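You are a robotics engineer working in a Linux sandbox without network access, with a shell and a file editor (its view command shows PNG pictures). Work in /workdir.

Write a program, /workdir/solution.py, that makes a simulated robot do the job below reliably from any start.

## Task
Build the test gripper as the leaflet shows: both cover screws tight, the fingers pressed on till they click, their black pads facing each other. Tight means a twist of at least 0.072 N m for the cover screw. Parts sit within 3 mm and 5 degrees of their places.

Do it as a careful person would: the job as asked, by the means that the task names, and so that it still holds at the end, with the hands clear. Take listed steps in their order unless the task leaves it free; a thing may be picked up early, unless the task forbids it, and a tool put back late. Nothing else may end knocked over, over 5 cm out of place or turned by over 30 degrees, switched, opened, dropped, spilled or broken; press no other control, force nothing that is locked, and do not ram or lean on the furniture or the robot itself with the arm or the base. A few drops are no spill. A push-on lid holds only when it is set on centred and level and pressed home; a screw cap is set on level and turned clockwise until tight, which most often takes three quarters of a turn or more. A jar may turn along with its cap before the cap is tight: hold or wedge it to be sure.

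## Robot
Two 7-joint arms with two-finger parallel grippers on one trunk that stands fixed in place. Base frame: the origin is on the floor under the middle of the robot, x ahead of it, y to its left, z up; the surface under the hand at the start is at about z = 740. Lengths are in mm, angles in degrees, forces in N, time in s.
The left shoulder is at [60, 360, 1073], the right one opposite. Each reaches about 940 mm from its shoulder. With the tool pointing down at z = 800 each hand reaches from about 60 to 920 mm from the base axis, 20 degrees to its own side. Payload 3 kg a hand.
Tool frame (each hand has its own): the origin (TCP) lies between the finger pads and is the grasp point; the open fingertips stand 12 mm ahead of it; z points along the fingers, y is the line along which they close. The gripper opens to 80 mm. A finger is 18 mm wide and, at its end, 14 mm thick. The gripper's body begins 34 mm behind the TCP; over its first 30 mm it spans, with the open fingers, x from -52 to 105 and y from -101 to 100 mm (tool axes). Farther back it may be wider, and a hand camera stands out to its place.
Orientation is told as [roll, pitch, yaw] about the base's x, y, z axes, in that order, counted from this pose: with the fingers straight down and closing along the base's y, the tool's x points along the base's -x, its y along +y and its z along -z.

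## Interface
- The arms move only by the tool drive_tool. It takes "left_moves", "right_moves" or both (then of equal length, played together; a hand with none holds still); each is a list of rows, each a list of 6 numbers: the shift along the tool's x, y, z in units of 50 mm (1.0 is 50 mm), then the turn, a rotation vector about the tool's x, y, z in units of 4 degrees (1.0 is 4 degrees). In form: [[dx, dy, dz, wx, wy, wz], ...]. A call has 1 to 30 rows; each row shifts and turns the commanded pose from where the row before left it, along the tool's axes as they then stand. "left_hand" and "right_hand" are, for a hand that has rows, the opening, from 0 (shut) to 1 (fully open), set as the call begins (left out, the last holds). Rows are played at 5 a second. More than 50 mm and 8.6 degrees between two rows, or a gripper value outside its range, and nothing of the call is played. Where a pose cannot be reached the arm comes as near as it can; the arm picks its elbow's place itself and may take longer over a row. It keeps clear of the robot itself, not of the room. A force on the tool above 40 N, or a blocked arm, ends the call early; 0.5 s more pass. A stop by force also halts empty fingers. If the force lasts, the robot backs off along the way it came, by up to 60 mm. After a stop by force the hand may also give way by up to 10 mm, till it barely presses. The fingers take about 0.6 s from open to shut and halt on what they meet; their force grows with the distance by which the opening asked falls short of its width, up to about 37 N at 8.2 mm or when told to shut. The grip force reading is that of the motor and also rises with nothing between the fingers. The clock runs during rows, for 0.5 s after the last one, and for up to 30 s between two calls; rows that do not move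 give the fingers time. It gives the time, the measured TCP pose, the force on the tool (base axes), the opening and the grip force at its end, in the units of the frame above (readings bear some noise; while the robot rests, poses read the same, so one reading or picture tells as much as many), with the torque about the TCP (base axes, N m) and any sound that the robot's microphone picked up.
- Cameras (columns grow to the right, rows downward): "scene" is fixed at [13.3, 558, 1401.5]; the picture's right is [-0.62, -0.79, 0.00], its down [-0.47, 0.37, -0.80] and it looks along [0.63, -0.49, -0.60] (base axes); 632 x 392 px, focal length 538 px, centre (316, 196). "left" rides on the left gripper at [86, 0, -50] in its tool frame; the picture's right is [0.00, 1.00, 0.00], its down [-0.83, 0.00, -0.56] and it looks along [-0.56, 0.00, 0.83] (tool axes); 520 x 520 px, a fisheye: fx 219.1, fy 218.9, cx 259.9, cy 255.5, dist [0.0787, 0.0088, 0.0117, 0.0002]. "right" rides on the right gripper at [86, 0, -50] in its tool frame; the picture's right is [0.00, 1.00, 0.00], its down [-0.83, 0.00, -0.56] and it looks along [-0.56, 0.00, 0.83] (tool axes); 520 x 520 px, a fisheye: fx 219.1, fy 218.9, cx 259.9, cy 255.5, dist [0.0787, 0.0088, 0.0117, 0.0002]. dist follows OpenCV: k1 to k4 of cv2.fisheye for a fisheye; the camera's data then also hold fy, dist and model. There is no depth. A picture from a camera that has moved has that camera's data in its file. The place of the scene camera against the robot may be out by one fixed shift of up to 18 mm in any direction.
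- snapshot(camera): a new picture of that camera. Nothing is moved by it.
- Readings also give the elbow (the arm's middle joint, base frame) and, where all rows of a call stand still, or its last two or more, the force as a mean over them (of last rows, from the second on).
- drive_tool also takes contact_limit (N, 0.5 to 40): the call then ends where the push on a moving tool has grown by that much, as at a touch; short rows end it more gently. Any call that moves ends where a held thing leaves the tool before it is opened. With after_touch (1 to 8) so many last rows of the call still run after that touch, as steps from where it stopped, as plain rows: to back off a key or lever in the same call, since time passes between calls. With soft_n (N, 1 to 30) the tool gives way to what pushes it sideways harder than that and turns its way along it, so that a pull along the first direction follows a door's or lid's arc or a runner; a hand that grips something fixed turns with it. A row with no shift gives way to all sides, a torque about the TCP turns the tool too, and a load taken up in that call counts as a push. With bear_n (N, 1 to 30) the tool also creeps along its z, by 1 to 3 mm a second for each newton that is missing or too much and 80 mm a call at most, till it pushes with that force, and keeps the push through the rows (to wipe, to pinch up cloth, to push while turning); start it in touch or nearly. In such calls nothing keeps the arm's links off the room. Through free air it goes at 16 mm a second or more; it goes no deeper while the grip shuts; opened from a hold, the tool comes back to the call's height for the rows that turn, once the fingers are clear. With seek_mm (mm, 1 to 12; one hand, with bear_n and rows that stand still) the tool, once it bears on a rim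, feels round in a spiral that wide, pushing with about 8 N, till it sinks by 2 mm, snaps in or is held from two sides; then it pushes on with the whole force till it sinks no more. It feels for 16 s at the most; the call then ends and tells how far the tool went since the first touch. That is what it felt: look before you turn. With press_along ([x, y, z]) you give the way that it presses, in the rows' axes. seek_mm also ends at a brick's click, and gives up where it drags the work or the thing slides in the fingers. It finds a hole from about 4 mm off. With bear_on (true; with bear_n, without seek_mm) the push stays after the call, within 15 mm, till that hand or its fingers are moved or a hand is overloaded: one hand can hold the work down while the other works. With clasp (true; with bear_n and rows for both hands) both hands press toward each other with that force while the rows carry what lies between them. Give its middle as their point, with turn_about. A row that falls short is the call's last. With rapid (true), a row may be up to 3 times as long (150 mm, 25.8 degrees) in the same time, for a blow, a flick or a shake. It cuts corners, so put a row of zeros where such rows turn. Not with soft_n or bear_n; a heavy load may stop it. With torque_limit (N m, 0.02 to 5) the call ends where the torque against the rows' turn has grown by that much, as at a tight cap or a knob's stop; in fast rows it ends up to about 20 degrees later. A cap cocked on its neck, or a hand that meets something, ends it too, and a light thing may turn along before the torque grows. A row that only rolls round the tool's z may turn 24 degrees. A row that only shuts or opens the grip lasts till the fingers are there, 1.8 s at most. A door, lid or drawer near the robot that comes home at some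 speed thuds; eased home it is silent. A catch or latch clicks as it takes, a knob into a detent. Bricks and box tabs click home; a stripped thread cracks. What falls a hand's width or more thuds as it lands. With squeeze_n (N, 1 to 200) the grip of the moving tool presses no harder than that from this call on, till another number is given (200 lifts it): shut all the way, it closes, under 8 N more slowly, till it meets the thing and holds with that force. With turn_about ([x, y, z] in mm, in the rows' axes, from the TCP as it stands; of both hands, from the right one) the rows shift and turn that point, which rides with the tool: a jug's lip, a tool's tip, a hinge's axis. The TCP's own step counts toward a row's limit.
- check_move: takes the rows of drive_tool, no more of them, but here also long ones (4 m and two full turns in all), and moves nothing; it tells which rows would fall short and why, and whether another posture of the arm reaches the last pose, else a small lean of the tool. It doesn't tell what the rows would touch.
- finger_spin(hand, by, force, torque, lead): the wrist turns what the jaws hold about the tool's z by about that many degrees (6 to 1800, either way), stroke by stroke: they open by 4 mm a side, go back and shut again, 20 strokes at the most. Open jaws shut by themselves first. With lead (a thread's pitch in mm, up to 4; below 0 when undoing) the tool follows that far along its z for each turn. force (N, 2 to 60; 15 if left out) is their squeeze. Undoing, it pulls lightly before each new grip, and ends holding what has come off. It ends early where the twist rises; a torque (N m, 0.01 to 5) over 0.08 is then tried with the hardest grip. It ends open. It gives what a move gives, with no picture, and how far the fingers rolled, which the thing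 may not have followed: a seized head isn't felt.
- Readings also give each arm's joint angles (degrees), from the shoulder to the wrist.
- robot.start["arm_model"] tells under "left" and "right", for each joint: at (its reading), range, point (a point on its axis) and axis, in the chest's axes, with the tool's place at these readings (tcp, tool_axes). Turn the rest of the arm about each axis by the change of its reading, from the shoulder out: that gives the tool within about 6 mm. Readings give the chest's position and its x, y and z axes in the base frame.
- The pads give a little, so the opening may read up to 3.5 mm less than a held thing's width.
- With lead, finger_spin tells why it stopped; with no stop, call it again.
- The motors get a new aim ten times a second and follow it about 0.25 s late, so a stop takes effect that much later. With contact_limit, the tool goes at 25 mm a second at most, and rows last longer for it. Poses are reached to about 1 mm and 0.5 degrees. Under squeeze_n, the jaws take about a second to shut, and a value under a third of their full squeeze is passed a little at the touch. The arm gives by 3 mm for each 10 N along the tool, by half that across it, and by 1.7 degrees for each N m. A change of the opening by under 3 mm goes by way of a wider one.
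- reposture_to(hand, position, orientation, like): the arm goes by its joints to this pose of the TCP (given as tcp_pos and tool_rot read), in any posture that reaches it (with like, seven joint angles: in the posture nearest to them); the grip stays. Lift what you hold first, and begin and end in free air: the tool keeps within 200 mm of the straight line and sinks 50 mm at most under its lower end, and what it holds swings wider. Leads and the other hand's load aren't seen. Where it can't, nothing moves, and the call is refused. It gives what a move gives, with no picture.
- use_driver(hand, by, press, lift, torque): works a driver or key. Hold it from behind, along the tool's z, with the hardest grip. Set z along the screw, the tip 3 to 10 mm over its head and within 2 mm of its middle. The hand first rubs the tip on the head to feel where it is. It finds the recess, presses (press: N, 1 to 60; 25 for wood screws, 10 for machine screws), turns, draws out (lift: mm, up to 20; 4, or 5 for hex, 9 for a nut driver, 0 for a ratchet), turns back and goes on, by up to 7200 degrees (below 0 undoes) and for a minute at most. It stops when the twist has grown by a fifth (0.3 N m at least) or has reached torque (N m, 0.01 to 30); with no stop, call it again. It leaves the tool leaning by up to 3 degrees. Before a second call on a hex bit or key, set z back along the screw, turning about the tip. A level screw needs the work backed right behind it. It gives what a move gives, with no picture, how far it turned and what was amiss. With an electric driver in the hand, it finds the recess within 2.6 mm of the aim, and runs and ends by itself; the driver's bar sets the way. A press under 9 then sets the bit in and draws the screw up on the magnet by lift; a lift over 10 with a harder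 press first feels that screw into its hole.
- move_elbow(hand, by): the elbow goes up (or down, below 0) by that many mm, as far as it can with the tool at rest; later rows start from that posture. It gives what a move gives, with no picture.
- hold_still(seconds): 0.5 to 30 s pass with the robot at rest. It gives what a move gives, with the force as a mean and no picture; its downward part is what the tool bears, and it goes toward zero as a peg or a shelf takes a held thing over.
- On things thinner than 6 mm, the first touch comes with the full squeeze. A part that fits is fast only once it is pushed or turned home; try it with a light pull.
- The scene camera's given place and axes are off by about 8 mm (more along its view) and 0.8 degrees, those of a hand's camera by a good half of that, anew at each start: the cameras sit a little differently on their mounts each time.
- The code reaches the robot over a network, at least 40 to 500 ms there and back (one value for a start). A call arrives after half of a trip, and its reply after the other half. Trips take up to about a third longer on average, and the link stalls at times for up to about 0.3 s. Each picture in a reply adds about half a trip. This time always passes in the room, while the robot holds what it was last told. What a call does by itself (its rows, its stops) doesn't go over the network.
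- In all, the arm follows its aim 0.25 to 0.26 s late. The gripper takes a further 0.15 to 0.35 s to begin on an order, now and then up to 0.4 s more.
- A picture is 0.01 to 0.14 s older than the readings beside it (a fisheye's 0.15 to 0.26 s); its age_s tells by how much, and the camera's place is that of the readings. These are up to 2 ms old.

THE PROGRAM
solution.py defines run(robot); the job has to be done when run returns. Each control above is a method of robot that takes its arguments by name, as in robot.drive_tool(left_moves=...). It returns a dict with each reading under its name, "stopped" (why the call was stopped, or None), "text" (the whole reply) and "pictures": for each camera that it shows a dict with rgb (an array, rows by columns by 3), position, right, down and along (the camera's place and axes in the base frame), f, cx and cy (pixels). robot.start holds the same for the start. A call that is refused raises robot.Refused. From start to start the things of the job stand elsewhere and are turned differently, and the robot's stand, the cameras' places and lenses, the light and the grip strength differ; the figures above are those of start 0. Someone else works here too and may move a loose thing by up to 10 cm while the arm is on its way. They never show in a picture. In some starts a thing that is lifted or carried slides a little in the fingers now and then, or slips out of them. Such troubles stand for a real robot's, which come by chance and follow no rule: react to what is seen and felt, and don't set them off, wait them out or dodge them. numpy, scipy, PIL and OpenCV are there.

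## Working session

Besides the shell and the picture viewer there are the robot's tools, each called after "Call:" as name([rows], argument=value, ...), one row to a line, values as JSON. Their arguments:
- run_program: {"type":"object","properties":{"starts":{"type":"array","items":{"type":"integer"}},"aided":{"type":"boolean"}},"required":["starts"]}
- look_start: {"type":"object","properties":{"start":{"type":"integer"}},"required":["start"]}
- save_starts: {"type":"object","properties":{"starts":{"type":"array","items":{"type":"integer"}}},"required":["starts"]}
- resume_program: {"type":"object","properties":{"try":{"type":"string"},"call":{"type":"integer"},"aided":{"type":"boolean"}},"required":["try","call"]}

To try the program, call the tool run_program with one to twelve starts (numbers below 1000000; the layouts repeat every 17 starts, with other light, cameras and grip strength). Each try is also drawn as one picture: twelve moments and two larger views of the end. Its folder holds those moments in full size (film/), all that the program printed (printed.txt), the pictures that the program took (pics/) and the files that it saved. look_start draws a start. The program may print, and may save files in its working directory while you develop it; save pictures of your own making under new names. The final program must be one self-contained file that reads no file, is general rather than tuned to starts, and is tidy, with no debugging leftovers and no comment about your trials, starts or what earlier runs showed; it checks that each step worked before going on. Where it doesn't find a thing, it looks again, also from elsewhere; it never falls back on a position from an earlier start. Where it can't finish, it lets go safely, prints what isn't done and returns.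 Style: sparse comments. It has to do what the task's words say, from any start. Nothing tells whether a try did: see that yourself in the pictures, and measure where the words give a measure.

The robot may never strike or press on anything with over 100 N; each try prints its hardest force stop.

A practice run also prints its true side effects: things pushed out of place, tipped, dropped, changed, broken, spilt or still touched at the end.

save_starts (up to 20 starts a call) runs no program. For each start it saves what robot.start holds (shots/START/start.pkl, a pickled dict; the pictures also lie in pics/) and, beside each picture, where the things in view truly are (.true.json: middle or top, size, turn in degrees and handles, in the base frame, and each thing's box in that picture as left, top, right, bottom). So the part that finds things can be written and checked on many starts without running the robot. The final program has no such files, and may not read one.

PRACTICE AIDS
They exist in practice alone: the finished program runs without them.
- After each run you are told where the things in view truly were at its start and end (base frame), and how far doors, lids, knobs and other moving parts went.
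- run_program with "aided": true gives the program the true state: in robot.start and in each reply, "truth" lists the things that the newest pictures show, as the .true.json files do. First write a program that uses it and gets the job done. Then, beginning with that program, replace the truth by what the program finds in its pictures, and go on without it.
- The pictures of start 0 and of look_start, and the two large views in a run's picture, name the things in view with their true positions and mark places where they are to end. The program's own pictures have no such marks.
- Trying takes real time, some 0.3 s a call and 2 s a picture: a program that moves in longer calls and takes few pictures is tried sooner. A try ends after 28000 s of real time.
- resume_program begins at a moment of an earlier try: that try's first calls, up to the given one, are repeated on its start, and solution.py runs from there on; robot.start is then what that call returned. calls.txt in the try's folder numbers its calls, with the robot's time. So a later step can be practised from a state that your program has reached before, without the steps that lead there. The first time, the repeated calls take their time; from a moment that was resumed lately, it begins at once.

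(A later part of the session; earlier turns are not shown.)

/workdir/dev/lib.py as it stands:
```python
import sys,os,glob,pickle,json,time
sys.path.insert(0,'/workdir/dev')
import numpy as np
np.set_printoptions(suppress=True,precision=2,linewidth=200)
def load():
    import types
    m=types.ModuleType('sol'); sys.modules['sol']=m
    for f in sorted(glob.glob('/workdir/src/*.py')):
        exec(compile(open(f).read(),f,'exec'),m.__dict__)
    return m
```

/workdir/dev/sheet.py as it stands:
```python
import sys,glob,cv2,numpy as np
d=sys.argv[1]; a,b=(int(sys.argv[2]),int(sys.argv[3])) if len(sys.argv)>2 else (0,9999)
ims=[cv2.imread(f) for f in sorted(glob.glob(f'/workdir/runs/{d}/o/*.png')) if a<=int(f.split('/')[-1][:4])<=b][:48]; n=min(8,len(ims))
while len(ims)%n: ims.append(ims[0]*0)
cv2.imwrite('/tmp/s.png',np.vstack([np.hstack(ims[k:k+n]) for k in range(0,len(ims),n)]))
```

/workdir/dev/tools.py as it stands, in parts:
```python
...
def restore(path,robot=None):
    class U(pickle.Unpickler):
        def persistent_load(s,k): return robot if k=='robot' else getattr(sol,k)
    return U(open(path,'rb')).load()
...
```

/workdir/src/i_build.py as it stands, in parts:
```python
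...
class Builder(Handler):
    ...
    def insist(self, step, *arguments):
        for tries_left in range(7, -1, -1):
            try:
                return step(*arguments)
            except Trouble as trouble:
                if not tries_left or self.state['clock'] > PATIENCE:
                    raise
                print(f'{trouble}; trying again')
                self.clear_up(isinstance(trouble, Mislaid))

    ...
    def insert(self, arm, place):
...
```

```bash
cd /workdir; for s in 40 41 44 45 49 50; do echo "== $s"; grep -E "=====|INJ|PRINT|hook|make room|rearr|leant|elbow|~ truth" runs/031_start$s/log.txt | sed 's/; the commanded pose is now the measured one//; s/; trying again//; s/ cpu.*//' | grep -v "PRINT inj" | tr -s ' ' | cut -c1-120 | head -60; done
```

```text
== 40
 26 35 ===== 0 stand the body ready
 50 84 INJECTED DROP body [665. 5. 822.] 8/12 gap 0.0
 57 98 ~ truth gripper body [665.0, 3.0, 776.0] -30.0 0
 115 202 ===== 1 put the pinion in
 138 245 INJECTED DROP pinion [637. 13. 852.] 2/8 gap 0.0
 144 256 ~ truth pinion [574.0, 32.0, 755.0] -26.0 0
 190 341 ===== 2 put the first rack in
 211 378 INJECTED DROP rack [654. 12. 841.] 11/13 gap 0.0
 218 391 ~ truth jaw rack [653.0, 9.0, 806.0] -36.0 18
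 257 483 ===== 3 line it up
 266 500 ===== 4 put the second rack in
 289 546 INJECTED DROP rack [679. -3. 866.] 12/16 gap 0.0
 339 670 PRINT the rack does not go in
 381 796 PRINT the rack does not go in
 428 924 PRINT the rack does not go in
 476 1056 PRINT the rack does not go in
 518 1180 PRINT the rack does not go in
 563 1308 PRINT the rack does not go in
== 41
 26 40 ===== 0 stand the body ready
 47 89 PRINT the right arm did not get there: stopped in row 1 (right hand): the held thing left the tool
 91 172 ~ truth gripper body [495.0, -59.0, 776.0] 0.0 0
 116 225 ===== 1 put the pinion in
 137 262 INJECTED DROP pinion [495. -60. 828.] 5/8 gap 0.0
 145 277 ~ truth pinion [459.0, -66.0, 793.0] -176.0 90
 325 575 PRINT the pinion cannot be found
 511 888 PRINT the pinion cannot be found
 700 1205 PRINT the pinion cannot be found
 890 1527 PRINT the pinion cannot be found
1078 1848 PRINT the pinion cannot be found
1273 2186 PRINT the pinion cannot be found
== 44
 26 44 ===== 0 stand the body ready
 44 94 INJECTED DROP body [552. -17. 796.] 12/13 gap 53.7
 47 98 PRINT the left arm did not get there: stopped in row 3 (right hand): the held thing left the tool
 55 115 ~ truth gripper body [551.0, -17.0, 776.0] 150.0 0
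 88 181 ~ truth gripper body [554.0, -15.0, 776.0] 150.0 0
 111 233 ===== 1 put the pinion in
 136 281 INJECTED DROP pinion [555. -15. 829.] 10/12 gap 0.0
 155 322 ===== 2 put the first rack in
 179 372 INJECTED DROP rack [568. -24. 864.] 1/5 gap 0.1
 185 384 ~ truth jaw rack [554.0, -52.0, 805.0] 153.0 113
 199 445 rearrange
 222 491 ~ truth jaw rack [588.0, 104.0, 771.0] -180.0 90
 225 499 rearrange
 246 555 ~ truth jaw rack [601.0, 103.0, 764.0] -89.0 123
 249 563 rearrange
 272 623 ~ truth jaw rack [588.0, 93.0, 764.0] 180.0 123
 275 631 rearrange
 303 684 rearrange
 326 727 rearrange
 344 765 PRINT the rack cannot be brought to its place
 354 782 ~ truth jaw rack [591.0, 107.0, 767.0] 134.0 0
 391 854 ===== 3 line it up
 400 873 ===== 4 put the second rack in
 425 928 INJECTED DROP rack [586. 67. 866.] 4/12 gap 0.0
 432 942 ~ truth jaw rack [612.0, 110.0, 767.0] -10.0 0
 478 1058 ===== 5 line it up
 487 1078 ===== 6 put the cover on
 489 1087 elbow reposture_to left [108.8, 383.6, 1394.1] [-21.9, -4.8, -3.4, 128.7, -0.3, 56.2, -25.3]
 509 1128 INJECTED DROP cover [554. -16. 849.] 8/12 gap 0.0
 530 1176 ===== 7 put the first screw in
 560 1232 INJECTED DROP screw [505. 14. 839.] 7/9 gap 0.0
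 567 1248 ~ truth cover screw [516.0, 31.0, 805.0] -33.0 80
 583 1288 rearrange
 608 1343 ~ truth cover screw [505.0, -91.0, 753.0] 147.0 80
 616 1360 rearrange
 643 1413 ~ truth cover screw [502.0, 97.0, 753.0] -123.0 80
 651 1431 rearrange
 682 1497 rearrange
 716 1567 rearrange
 716 1567 make room for screw
 747 1624 ~ truth gripper finger [589.0, 97.0, 783.0] 173.0 0
 799 1736 ===== 8 put the second screw in
 830 1800 INJECTED DROP screw [626. 3. 857.] 1/8 gap 0.1
 836 1813 ~ truth cover screw [641.0, 32.0, 759.0] 92.0 0
 883 1910 ===== 9 tighten the screws
 908 1963 INJECTED DROP screwdriver [ 532. -192. 946.] 10/18 gap 0.0
1103 2290 PRINT the screwdriver cannot be found
1292 2611 PRINT the screwdriver cannot be found
1478 2927 PRINT the screwdriver cannot be found
== 45
 26 33 ===== 0 stand the body ready
 48 79 INJECTED DROP body [489. -2. 797.] 6/7 gap 53.5
 52 83 PRINT the left arm did not get there: stopped in row 3 (left hand): the held thing left the tool
 59 95 ~ truth gripper body [488.0, -2.0, 776.0] -90.0 0
 119 194 ===== 1 put the pinion in
 143 237 INJECTED DROP pinion [508. -21. 852.] 1/7 gap 0.0
 150 249 ~ truth pinion [547.0, -63.0, 755.0] -65.0 0
 195 326 ===== 2 put the first rack in
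 219 360 INJECTED DROP rack [545. 1. 864.] 5/12 gap 0.0
 225 371 ~ truth jaw rack [564.0, -40.0, 755.0] -13.0 122
 225 371 ~ truth cover screw [583.0, 3.0, 753.0] -36.0 79
 238 424 rearrange
 238 424 make room for rack
 282 500 ~ truth kit screwdriver [534.0, 133.0, 765.0] -45.0 0
 285 506 rearrange
 285 506 make room for rack
 329 596 ~ truth kit screwdriver [531.0, -169.0, 765.0] 45.0 0
 332 602 rearrange
 332 602 make room for rack
 374 671 ~ truth kit screwdriver [534.0, 124.0, 765.0] -45.0 0
 377 677 rearrange
 377 677 make room for rack
 425 775 rearrange
 425 775 make room for rack
 470 857 rearrange
 470 857 make room for rack
 510 943 PRINT the rack cannot be brought to its place
 523 965 rearrange
 523 965 make room for rack
 566 1036 rearrange
 566 1036 make room for rack
 613 1120 rearrange
 613 1120 make room for rack
 658 1218 rearrange
 658 1218 make room for rack
 702 1294 ~ truth kit screwdriver [525.0, -169.0, 765.0] 44.0 0
 705 1301 rearrange
 705 1301 make room for rack
 750 1387 rearrange
 750 1387 make room for rack
 786 1456 PRINT the rack cannot be brought to its place
 798 1478 rearrange
 798 1478 make room for rack
 841 1568 rearrange
 841 1568 make room for rack
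 889 1651 rearrange
 889 1651 make room for rack
 935 1730 rearrange
 935 1730 make room for rack
 976 1803 ~ truth kit screwdriver [531.0, -161.0, 765.0] 44.0 0
 979 1810 rearrange
 979 1810 make room for rack
1025 1888 rearrange
1025 1888 make room for rack
1066 1961 PRINT the rack cannot be brought to its place
1078 1983 rearrange
1078 1983 make room for rack
1121 2074 rearrange
1121 2074 make room for rack
1169 2157 rearrange
== 49
 26 31 ===== 0 stand the body ready
 50 78 INJECTED DROP body [689. 36. 798.] 17/19 gap 0.2
 58 91 ~ truth gripper body [789.0, -8.0, 776.0] -134.0 0
 97 154 ~ truth gripper body [690.0, 38.0, 776.0] -30.0 0
 119 195 ===== 1 put the pinion in
 145 236 PRINT drive_tool was refused: row 1 steps farther than a row can; nothing moved
 151 245 ~ truth pinion [676.0, -211.0, 755.0] -151.0 0
 178 282 PRINT the right arm did not get there: stopped in row 3 (right hand): the held thing left the tool
 186 293 ~ truth pinion [678.0, -215.0, 755.0] -154.0 0
 232 357 ===== 2 put the first rack in
 257 397 INJECTED DROP rack [675. 44. 840.] 4/7 gap 0.0
 263 408 ~ truth jaw rack [676.0, 50.0, 810.0] -29.0 19
 308 470 ===== 3 line it up
 318 487 ===== 4 put the second rack in
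 342 518 INJECTED DROP rack [648. 58. 864.] 2/11 gap 0.0
 349 530 ~ truth jaw rack [577.0, 82.0, 764.0] 6.0 123
 361 578 rearrange
 387 616 ~ truth jaw rack [567.0, 111.0, 771.0] -45.0 90
 390 622 rearrange
 403 657 PRINT the left arm did not get there: stopped in row 2 (left hand): the held thing left the tool
 411 668 ~ truth jaw rack [553.0, 95.0, 767.0] -44.0 0
 455 732 ===== 5 line it up
 485 775 ===== 6 put the cover on
 506 811 INJECTED DROP cover [691. 38. 850.] 10/12 gap 0.0
 524 842 ===== 7 put the first screw in
 551 888 INJECTED DROP screw [641. 68. 836.] 6/7 gap 0.1
 572 922 ===== 8 put the second screw in
 576 931 ~ truth cover screw [720.0, -95.0, 753.0] 46.0 80
 617 1013 rearrange
 617 1013 make room for screw
 635 1042 ~ truth gripper body [697.0, 41.0, 776.0] -31.0 0
 643 1056 rearrange
 643 1056 make room for screw
 658 1081 ~ truth gripper body [704.0, 46.0, 776.0] -31.0 0
 666 1094 rearrange
 666 1094 make room for screw
 683 1120 ~ truth gripper body [716.0, 50.0, 776.0] -31.0 0
 691 1133 rearrange
 708 1162 INJECTED DROP screw [543. 40. 778.] 9/12 gap 0.0
 716 1175 ~ truth cover screw [540.0, 42.0, 753.0] 8.0 80
 784 1279 ===== 9 tighten the screws
 808 1319 INJECTED DROP screwdriver [ 526. -129. 950.] 12/18 gap 0.2
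1006 1565 PRINT the screwdriver cannot be found
1193 1794 PRINT the screwdriver cannot be found
1380 2031 PRINT the screwdriver cannot be found
1567 2263 PRINT the screwdriver cannot be found
1753 2491 PRINT the screwdriver cannot be found
== 50
 26 37 ===== 0 stand the body ready
 50 86 INJECTED DROP body [611. -32. 869.] 6/15 gap 0.0
 56 96 ~ truth gripper body [639.0, -41.0, 776.0] -152.0 0
 89 155 ~ truth gripper body [581.0, -24.0, 776.0] 180.0 0
 112 198 ===== 1 put the pinion in
 123 217 ~ truth pinion [817.0, 47.0, 745.0] -130.0 0
 123 217 PRINT the pinion is not where it was
 162 279 INJECTED DROP pinion [581. -24. 829.] 9/11 gap 0.1
 182 317 ===== 2 put the first rack in
 201 354 INJECTED DROP rack [564. -24. 840.] 7/8 gap 0.1
 208 367 ~ truth jaw rack [563.0, -21.0, 811.0] 7.0 22
 250 468 ===== 3 line it up
 259 485 ===== 4 put the second rack in
 283 525 INJECTED DROP rack [590. -97. 866.] 7/21 gap 0.0
 290 537 ~ truth jaw rack [592.0, -106.0, 767.0] -102.0 0
 333 612 ===== 5 line it up
 342 629 ===== 6 put the cover on
 367 672 INJECTED DROP cover [580. -24. 850.] 9/14 gap 0.2
 426 796 ===== 7 put the first screw in
 457 844 INJECTED DROP screw [524. -24. 837.] 3/4 gap 0.1
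 479 886 ===== 8 put the second screw in
 481 894 elbow reposture_to right [110.8, -388.9, 1397.5] [-23.1, -4.6, -2.5, 128.8, -0.4, 55.6, -25.3]
 512 943 INJECTED DROP screw [637. -24. 838.] 9/10 gap 0.3
 518 957 ~ truth cover screw [636.0, -38.0, 805.0] 171.0 80
 534 988 rearrange
 558 1024 ~ truth cover screw [456.0, 47.0, 753.0] 83.0 80
 566 1039 rearrange
 594 1089 ~ truth cover screw [456.0, 188.0, 753.0] 173.0 80
 649 1181 ===== 9 tighten the screws
 673 1220 INJECTED DROP screwdriver [ 519. -193. 951.] 13/18 gap 0.3
 681 1234 ~ truth kit screwdriver [499.0, -109.0, 758.0] -78.0 157
 714 1291 ~ truth kit screwdriver [521.0, -200.0, 758.0] -89.0 157
 787 1410 ===== 10 press the first finger on
 843 1504 INJECTED DROP finger [615. -24. 882.] 2/7 gap 0.0
 904 1610 ===== 11 press the second finger on
 940 1678 INJECTED DROP finger [535. 13. 932.] 3/12 gap 0.2
 947 1690 ~ truth gripper finger [529.0, 37.0, 783.0] -24.0 0
1004 1790 ===== 12 put the screwdriver back
1012 1808 ===== 13 line the fingers up
```

```bash
cd /workdir; sed -n '/===== 4/,$p' runs/031_start40/log.txt | sed 's/; the commanded pose is now the measured one//g' | cut -c1-200 | head -48; cd dev; python sheet.py 031_start40 289 385
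```

```text
 266  500 ===== 4 put the second rack in cpu 84 wall 778
 273  517       locate rack 0.64 [ 827.92 -111.82  745.56] yaw 58.2 tilt 13.8 err [0.1 0.1 0.1] true yaw 59 tilt 15
 273  517   plan rack right price 19.5 grip 4 w10 open 26 lean 21>30 [696.55 -13.29 784.17] yaw 150.0 tilt 0.0
 283  536     hover 0.68 [ 1.4 -0.4  0. ] off [-0.1  0.3  0.1]
 284  537     grasped right 9.3
 289  546     INJECTED DROP rack [679.  -3. 866.] 12/16 gap 0.0
 289  546   TROUBLE in insert injected
 289  546 PRINT injected; trying again
 289  546   recover
 292  552     look_round
 302  571       track 0.67 moved [-0.   0.2] 0.0 [666.2    4.4  796.17] yaw 150.0 tilt 0.0
 302  571       locate rack 0.71 [636.84  21.57 784.37] yaw -30.9 tilt 0.0 err [0.6 0.6 0.4] true yaw -31 tilt 0
 302  571       discover 3 [] n 10
 308  579       locate rack 0.71 [636.74  21.47 784.76] yaw -30.8 tilt 1.7 err [0.9 0.2 0.2] true yaw -31 tilt 0
 308  579   plan rack right price 4.0 grip 0 w14 open 30 lean 2>0 [696.5  -13.11 784.17] yaw 150.0 tilt 0.0
 320  593     hover 0.69 [-0.2  0.4 -0. ] off [-0.1 -0.2  0.8]
 321  595     grasped right 13.0
 326  605     track 0.80 moved [-0.1 -0.1] 0.0 [666.11   4.29 796.17] yaw 150.0 tilt 0.0
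 327  606     ! drive_ ['row 3 (right hand): touch'] [696.8 -12.8 860.5] F [-0.4  0.2  2.3]
 328  624       ! drive_ ['the right tool went since the first touch: [0.4, -3.1, 0.1]'] [697.3 -15.9 860.6] F [1.2 0.6 8.6]
 328  624     felt [ 0.5 -3.1  0.1] [1.2 0.6 8.6]
 331  627     track 0.77 moved [ 0.2 -0. ] 0.0 [666.26   4.25 796.17] yaw 149.9 tilt 0.0
 332  629     ! drive_ ['row 5 (right hand): touch'] [696.6 -16.3 860.6] F [-0.5  0.   0.6]
 333  646       ! drive_ ['the right tool went since the first touch: [2.6, 0.1, 0.0]'] [699.  -15.9 860.5] F [-0.7  1.2  9. ]
 333  646     felt [ 2.4  0.4 -0.1] [-0.7  1.2  9. ]
 336  649     track 0.80 moved [-0.3 -0.2] 0.1 [665.98   4.06 796.17] yaw 150.0 tilt 0.0
 337  651     ! drive_ ['row 5 (right hand): touch'] [698.5 -16.3 860.8] F [-0.6  0.6  0.8]
 338  668       ! drive_ ['the right tool went since the first touch: [0.3, -2.6, 0.0]'] [698.9 -19.  860.6] F [ 2.7 -1.6  7.9]
 338  668     felt [ 0.4 -2.7 -0.2] [ 2.7 -1.6  7.9]
 339  670   TROUBLE in insert the rack does not go in
 339  670 PRINT the rack does not go in; trying again
 339  670   recover
 355  705       locate rack 0.68 [636.28  21.05 783.86] yaw -30.8 tilt 1.3 err [-0.7  0.3 -0.3] true yaw -30 tilt 0
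 355  705   plan rack left price 4.4 grip 0 w14 open 30 lean 1>0 [696.29 -13.46 784.17] yaw 150.0 tilt 0.0
 362  719     hover 0.74 [ 1.  -0.6 -0. ] off [ 0.1  0.4 -0.2]
 363  720     grasped left 13.1
 368  730     track 0.59 moved [0.1 0.4] 0.1 [666.1    4.45 796.17] yaw 150.1 tilt 0.0
 369  732     ! drive_ ['row 3 (left hand): touch'] [697.3 -14.3 858.4] F [0.7 0.4 1.4]
 370  750       ! drive_ ['the left tool went since the first touch: [3.1, 0.6, 0.0]'] [700.3 -14.  858.7] F [1.2 1.  6.4]
 370  750     felt [3.  0.3 0.3] [1.2 1.  6.4]
 373  752     track 0.60 moved [-0.1 -0.1] 0.1 [666.01   4.4  796.17] yaw 150.1 tilt 0.0
 374  754     ! drive_ ['row 5 (left hand): touch'] [699.3 -13.4 858.7] F [-0.2  0.3  0.7]
 375  772       ! drive_ ['the left tool went since the first touch: [-0.4, -2.7, 0.1]'] [699.  -16.3 858.7] F [ 0.7 -1.2  7.4]
 375  772     felt [-0.3 -2.9  0. ] [ 0.7 -1.2  7.4]
 378  774     track 0.60 moved [ 0.1 -0. ] 0.1 [666.1    4.39 796.17] yaw 150.0 tilt 0.0
 379  777     ! drive_ ['row 5 (left hand): touch'] [698.  -15.9 858.8] F [0.7 0.2 0.6]
 380  794       ! drive_ ['the left tool went since the first touch: [-0.7, -3.4, 0.0]'] [697.5 -19.7 858.7] F [1.6 0.7 7.8]
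 380  794     felt [-0.5 -3.8 -0.1] [1.6 0.7 7.8]
```

View /tmp/s.png

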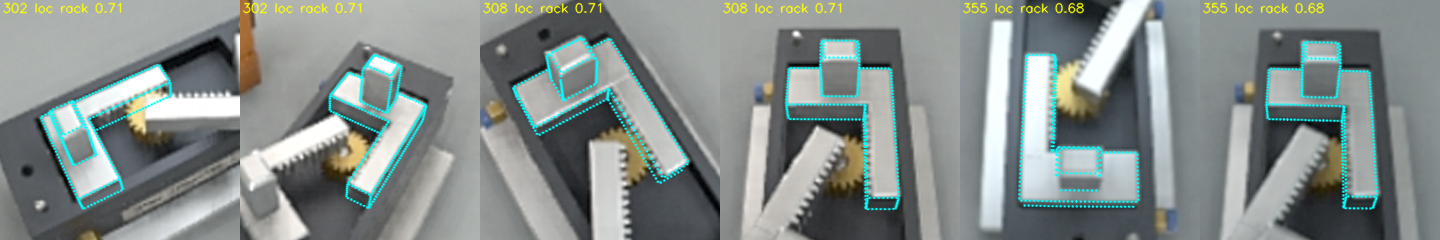

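```bash
cd /workdir; sed -n '/===== 1 /,$p' runs/031_start41/log.txt | sed 's/; the commanded pose is now the measured one//g' | cut -c1-170 | sed -n '6,22p'; ls runs/031_start41/d | head -8; ls runs/031_start45/d | head; sed -n '/===== 2 /,$p' runs/031_start45/log.txt | cut -c1-170 | sed -n '6,28p'; cd dev; python sheet.py 031_start41 137 160; cp /tmp/s.png /tmp/a.png;  python sheet.py 031_start45 219 240; python -c "
import cv2,numpy as np
a=cv2.imread('/tmp/a.png');b=cv2.imread('/tmp/s.png');w=max(a.shape[1],b.shape[1])
cv2.imwrite('/tmp/s.png',np.vstack([np.pad(x,((0,0),(0,w-x.shape[1]),(0,0))) for x in (a,b)]))"
```

```text
 137  262     INJECTED DROP pinion [495. -60. 828.] 5/8 gap 0.0
 137  262   TROUBLE in insert injected
 137  262 PRINT injected; trying again
 137  262   recover
 142  272     look_round
 145  277       ~ truth pinion [459.0, -66.0, 793.0] -176.0 90
 151  291       track 0.76 moved [0.1 0.3] 0.0 [495.28 -59.22 796.06] yaw 0.0 tilt 0.0
 151  291       locate pinion 0.41 [470.61 -62.08 790.72] yaw 1.6 tilt 56.2 err [7.  3.8 0.8] true yaw -176 tilt 90
 151  291       discover 3 [] n 9
 151  291     look_round
 161  320       track 0.79 moved [-0.1 -0.5] 0.0 [495.21 -59.76 796.06] yaw 0.1 tilt 0.0
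 161  320       locate pinion 0.49 [460.24 -71.46 794.19] yaw -85.0 tilt 90.0 err [0.8 0.  1.2] true yaw -176 tilt 90
 161  320       discover 3 [] n 9
 161  320     survey ((290, 170, 55), (-170, 210), 0, (80, 70), 165)
 205  393     discover 12 [] n 9
 205  393     survey ((290, 170, 55), (-90, 130), 70, (58, 66), 150)
 243  453     discover 12 [] n 9
0151_disc.pkl
0151_loc.pkl
0161_disc.pkl
0161_loc.pkl
0205_disc.pkl
0243_disc.pkl
0300_disc.pkl
0325_disc.pkl
0156_loc.pkl
0232_loc.pkl
 219  360     INJECTED DROP rack [545.   1. 864.] 5/12 gap 0.0
 219  360   TROUBLE in insert injected
 219  360 PRINT injected; trying again
 219  360   recover
 222  366     look_round
 225  371       ~ truth jaw rack [564.0, -40.0, 755.0] -13.0 122
 225  371       ~ truth cover screw [583.0, 3.0, 753.0] -36.0 79
 232  385       track 0.76 moved [0.1 0. ] 0.0 [489.78  -1.14 796.36] yaw 89.8 tilt 0.0
 232  385       locate rack 0.39 [554.23 -22.74 779.48] yaw -13.2 tilt 55.9 err [-3.3  3.   3.9] true yaw -13 tilt 122
 232  385       discover 3 [('rack', [564, -40, 756]), ('screw', [584, 3, 754])] n 10
 238  424       locate rack 0.65 [556.44 -24.31 775.14] yaw -12.4 tilt 58.3 err [-0.1  0.5  0.6] true yaw -13 tilt 122
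 238  424   plan rack None None
 238  424   rearrange
 238  424       plan rack None None
 238  424     make room for rack
 249  444         locate screw 0.46 [589.12   9.61 752.91] yaw 53.9 tilt 81.5 err [ 0.9 -0.6  1.2] true yaw -36 tilt 79
 249  444         plan screw None None
 258  465         locate screwdriver 0.48 [ 529.38 -335.29  757.82] yaw -91.1 tilt 87.1 err [-0.7  0.6 -2. ] true yaw -91 tilt 0
 258  465         plan screwdriver right price 6.2 grip 0 w32 open 48 lean 3>3 [604.26  58.39 758.51] yaw -46.1 tilt 87.1
 270  482           hover 0.68 [ 0. -0. -0.] off [ 0.9 -0.2  0.3]
 271  483           grasped right 32.0
 282  500       ~ truth kit screwdriver [534.0, 133.0, 765.0] -45.0 0
 285  506       locate rack 0.53 [556.89 -24.06 774.5 ] yaw -14.1 tilt 59.1 err [0.2 0.2 0.4] true yaw -13 tilt 122
```

View /tmp/s.png

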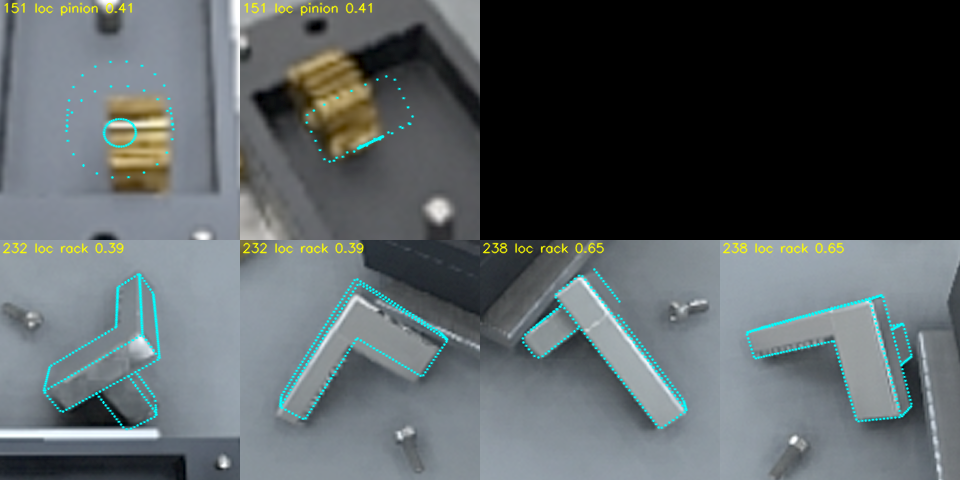

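```bash
cd /workdir; grep -A8 "make room for screw" runs/031_start49/log.txt | sed 's/; the commanded pose is now the measured one//g' | cut -c1-170 | head -14; grep -E "plan (rack|screw)" runs/031_start44/log.txt | cut -c1-150 | head -24; cat src/a_geom.py | sed -n '1,183p' | grep -E "^def |^class |^    def "; python - <<'E'
import sys; sys.path.insert(0,'/workdir/dev')
from tools import *
for s in (40,41,44,45,49,50):
    e=restore(f'/workdir/runs/031_start{s}/elbows.pkl'); a=np.array([x[3:] for x in e]); k=[x[1] for x in e]
    print(s,len(e),'move_elbow',k.count('move_elbow'),'repost',k.count('reposture_to'),'max|y|',np.abs(a[:,1]).max(),'min z',a[:,2].min(),'min z outside',a[np.abs(a[:,1])>450,2].min(),'max q3',np.abs(a[:,5]).max())
E
```

```text
 617 1013     make room for screw
 617 1013       slide body [35.9 48.1  0. ]
 617 1013         plan body right price 7.7 grip 2 w54 open 70 lean 0>0 [689.54  37.59 796.05] yaw 149.2 tilt 0.0
 629 1036         ! drive_ ['row 5 (right hand): touch'] [700.5  39.3 789. ] F [ 5.3  3.  -0.4]
 635 1042       ~ truth gripper body [697.0, 41.0, 776.0] -31.0 0
 643 1056       locate screw 0.37 [728.36 -96.3  752.82] yaw -10.9 tilt 81.4 err [-0.4  0.4  1.2] true yaw 46 tilt 80
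 643 1056   plan screw None None
 643 1056   rearrange
 643 1056       plan screw None None
 643 1056     make room for screw
 643 1056       slide body [35.7 48.2  0. ]
 643 1056         plan body right price 7.7 grip 2 w54 open 70 lean 0>0 [696.64  41.62 796.05] yaw 149.0 tilt 0.0
 652 1073         ! drive_ ['row 5 (right hand): touch'] [707.7  43.3 789.2] F [4.9 2.7 0.8]
 658 1081       ~ truth gripper body [704.0, 46.0, 776.0] -31.0 0
 162  341   plan rack left price 1.7 grip 0 w14 open 30 lean 0>0 [584.47 -32.38 784.21] yaw 149.9 tilt 0.0
 199  445   plan rack None None
 199  445       plan rack right price 36.0 grip 4 w10 open 26 lean 15>10 [607.92 120.37 771.19] yaw 180.0 tilt 90.0
 225  499   plan rack None None
 225  499       plan rack left price 46.6 grip 4 w10 open 26 lean 0>0 [571.06 122.54 771.2 ] yaw -88.9 tilt 90.0
 249  563   plan rack None None
 249  563       plan rack left price 34.6 grip 6 w10 open 26 lean 23>10 [607.92 120.37 771.19] yaw 180.0 tilt 90.0
 275  631   plan rack None None
 275  631       plan rack left price 40.0 grip 8 w10 open 26 lean 3>30 [614.23 101.6  771.19] yaw 135.0 tilt 90.0
 303  684   plan rack None None
 303  684       plan rack left price 48.8 grip 4 w10 open 26 lean 0>0 [605.58  84.01 771.22] yaw 90.5 tilt 90.0
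 326  727   plan rack None None
 326  727       plan rack left price 39.5 grip 8 w10 open 26 lean 20>58 [604.71  92.08 754.56] yaw 135.0 tilt 12.0
 357  790   plan rack right price 3.4 grip 0 w14 open 30 lean 0>0 [584.31 -32.25 784.21] yaw 149.9 tilt 0.0
 408  897   plan rack left price 1.9 grip 0 w14 open 30 lean 0>0 [523.92   2.57 784.21] yaw -30.0 tilt 0.0
 445 1000   plan rack left price 1.8 grip 0 w14 open 30 lean 0>0 [523.85   2.55 784.21] yaw -30.0 tilt 0.0
 541 1198   plan screw right price 2.9 grip 0 w9 open 25 lean 0>0 [505.19  13.89 793.21] yaw -0.1 tilt 0.0
 583 1288   plan screw None None
 583 1288       plan screw left price 41.7 grip 0 w9 open 25 lean 1>1 [509.87 -85.5  752.57] yaw 54.8 tilt 81.4
 616 1360   plan screw None None
 616 1360       plan screw right price 39.2 grip 0 w9 open 25 lean 1>1 [497.21 101.43 752.56] yaw 144.2 tilt 81.5
 651 1431   plan screw None None
 651 1431       plan screw right price 43.4 grip 2 w9 open 25 lean 1>1 [509.94 -85.55 752.57] yaw 54.2 tilt 81.4
 682 1497   plan screw None None
class Trouble(Exception):
class Mislaid(Trouble):
def unit(v):
def turn(axis, degrees):
def pose(p=(0, 0, 0), R=None):
def inverse(T):
def carry(T, P):
def shifted(T, d):
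def nudged(T, d):
def rotvec(R):
def angle(a, b):
def heading(v):
def apart(A, B):
def swing(a, b):
def thinned(items, most):
def grid(half_x, half_y, step):
def box(x0, x1, y0, y1, z0, z1):
def ring(radius, z, x=0.0, y=0.0, n=24):
def lathe(profile, x=0.0, y=0.0, n=24):
class Shape:
    def __init__(self, solids, marks=(), step=2.0):
    def along(a, b, step):
    def is_edge(self, rows):
    def spread(self, hulls, step):
    def distance(self, P):
    def crossing(self, P, eye, grow):
    def hides(self, P, eye, grow=-0.05):
    def seen_from(self, eye):Traceback (most recent call last):
  File "<stdin>", line 5, in <module>
    return umr_minimum(a, axis, None, out, keepdims, initial, where)
ValueError: zero-size array to reduction operation minimum which has no identity
```

```bash
cd /workdir; python - <<'E'
import sys; sys.path.insert(0,'/workdir/dev')
from tools import *
for s in (40,41,44,45,49,50):
    e=restore(f'/workdir/runs/031_start{s}/elbows.pkl'); a=np.array([x[3:] for x in e]); k=[x[1] for x in e]
    print(s,len(e),'move_elbow',k.count('move_elbow'),'repost',k.count('reposture_to'),'max|y|',np.abs(a[:,1]).max(),'min z',a[:,2].min(),'min z outside',a[np.abs(a[:,1])>430,2].min(),'max q3',np.abs(a[:,5]).max())
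E
sed -n '/^class Shape/,$p' src/a_geom.py | sed -n '1,30p;60,100p'
```

```text
class Shape:
    """A union of convex solids, with points sampled along the edges that a camera can see."""

    def __init__(self, solids, marks=(), step=2.0):
        hulls = [ConvexHull(s) for s in solids]
        self.corners = np.vstack(solids)
        planes = [h.equations[np.unique(h.equations.round(4) + 0.0, axis=0, return_index=True)[1]] for h in hulls]
        self.planes = np.vstack(planes)
        self.firsts = np.cumsum([0] + [len(p) for p in planes[:-1]])
        self.middle = (self.corners.min(0) + self.corners.max(0)) / 2
        self.radius = np.linalg.norm(self.corners - self.middle, axis=1).max()
        rows = []
        for h in hulls:
            for i, others in enumerate(h.neighbors):
                for k, j in enumerate(others):
                    na, nb = h.equations[i, :3], h.equations[j, :3]
                    if j > i and na @ nb < 0.9999:
                        a, b = h.points[np.delete(h.simplices[i], k)]
                        rows += [(p, unit(b - a), na, nb) for p in self.along(a, b, step)]
        rows = np.array(rows)
        rows = rows[self.is_edge(rows)]
        drawn = [(p, unit(b - a), n, n) for loop, n in marks
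                 for a, b in zip(loop, np.roll(loop, 1, 0)) for p in self.along(a, b, step)]
        rounded = np.einsum('ij,ij->i', rows[:, 2], rows[:, 3]) > 0.84
        self.rounded = np.r_[rounded, np.zeros(len(drawn), bool)]
        self.points, self.tangents, self.na, self.nb = np.array(list(rows) + drawn).transpose(1, 0, 2)
        self.skin = self.spread(hulls, 3.0 if self.radius < 150 else 10.0)

    @staticmethod
    def along(a, b, step):
        slope = self.planes[:, :3] @ eye + self.planes[:, 3] - grow - d0
        slope[np.abs(slope) < 1e-9] = 1e-9
        t = -d0 / slope
        enter = np.maximum.reduceat(np.where(slope < 0, t, 0), self.firsts, axis=1)
        leave = np.minimum.reduceat(np.where(slope > 0, t, 1), self.firsts, axis=1)
        share = np.zeros(len(P))
        share[near] = np.where(np.maximum(enter, 0) < np.minimum(leave, 1), np.minimum(leave, 1), 0).max(1)
        return share

    def hides(self, P, eye, grow=-0.05):
        return self.crossing(P, eye, grow) > 0

    def seen_from(self, eye):
        sight = eye - self.points
        fa, fb = np.einsum('ij,ij->i', sight, self.na) > 0, np.einsum('ij,ij->i', sight, self.nb) > 0
        lengthwise = np.abs(np.einsum('ij,ij->i', unit(sight), self.tangents)) > 0.95
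        found = np.flatnonzero(np.where(self.rounded, fa != fb, fa | fb) & ~lengthwise)
        return found[~self.hides(self.points[found], eye)]Traceback (most recent call last):
  File "<stdin>", line 5, in <module>
    return umr_minimum(a, axis, None, out, keepdims, initial, where)
ValueError: zero-size array to reduction operation minimum which has no identity
```

```bash
cd /workdir; python - <<'E'
import sys; sys.path.insert(0,'/workdir/dev')
from tools import *
for s in (40,41,44,45,49,50):
    e=restore(f'/workdir/runs/031_start{s}/elbows.pkl'); a=np.array([x[3:] for x in e]); k=[x[1] for x in e]
    print(s,len(e),'move_elbow',k.count('move_elbow'),'repost',k.count('reposture_to'),'max|y|',np.abs(a[:,1]).max(),'min z',a[:,2].min(),'max q3',np.abs(a[:,5]).max())
E
```

```text
40 516 move_elbow 3 repost 0 max|y| 407.1 min z 1058.1 max q3 54.6
41 1066 move_elbow 16 repost 0 max|y| 424.9 min z 1139.6 max q3 72.9
44 1198 move_elbow 14 repost 1 max|y| 465.0 min z 1036.3 max q3 72.4
45 1338 move_elbow 26 repost 0 max|y| 436.1 min z 1136.7 max q3 67.3
49 1351 move_elbow 12 repost 0 max|y| 484.0 min z 1064.1 max q3 72.1
50 851 move_elbow 11 repost 1 max|y| 504.8 min z 1074.7 max q3 74.2
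```

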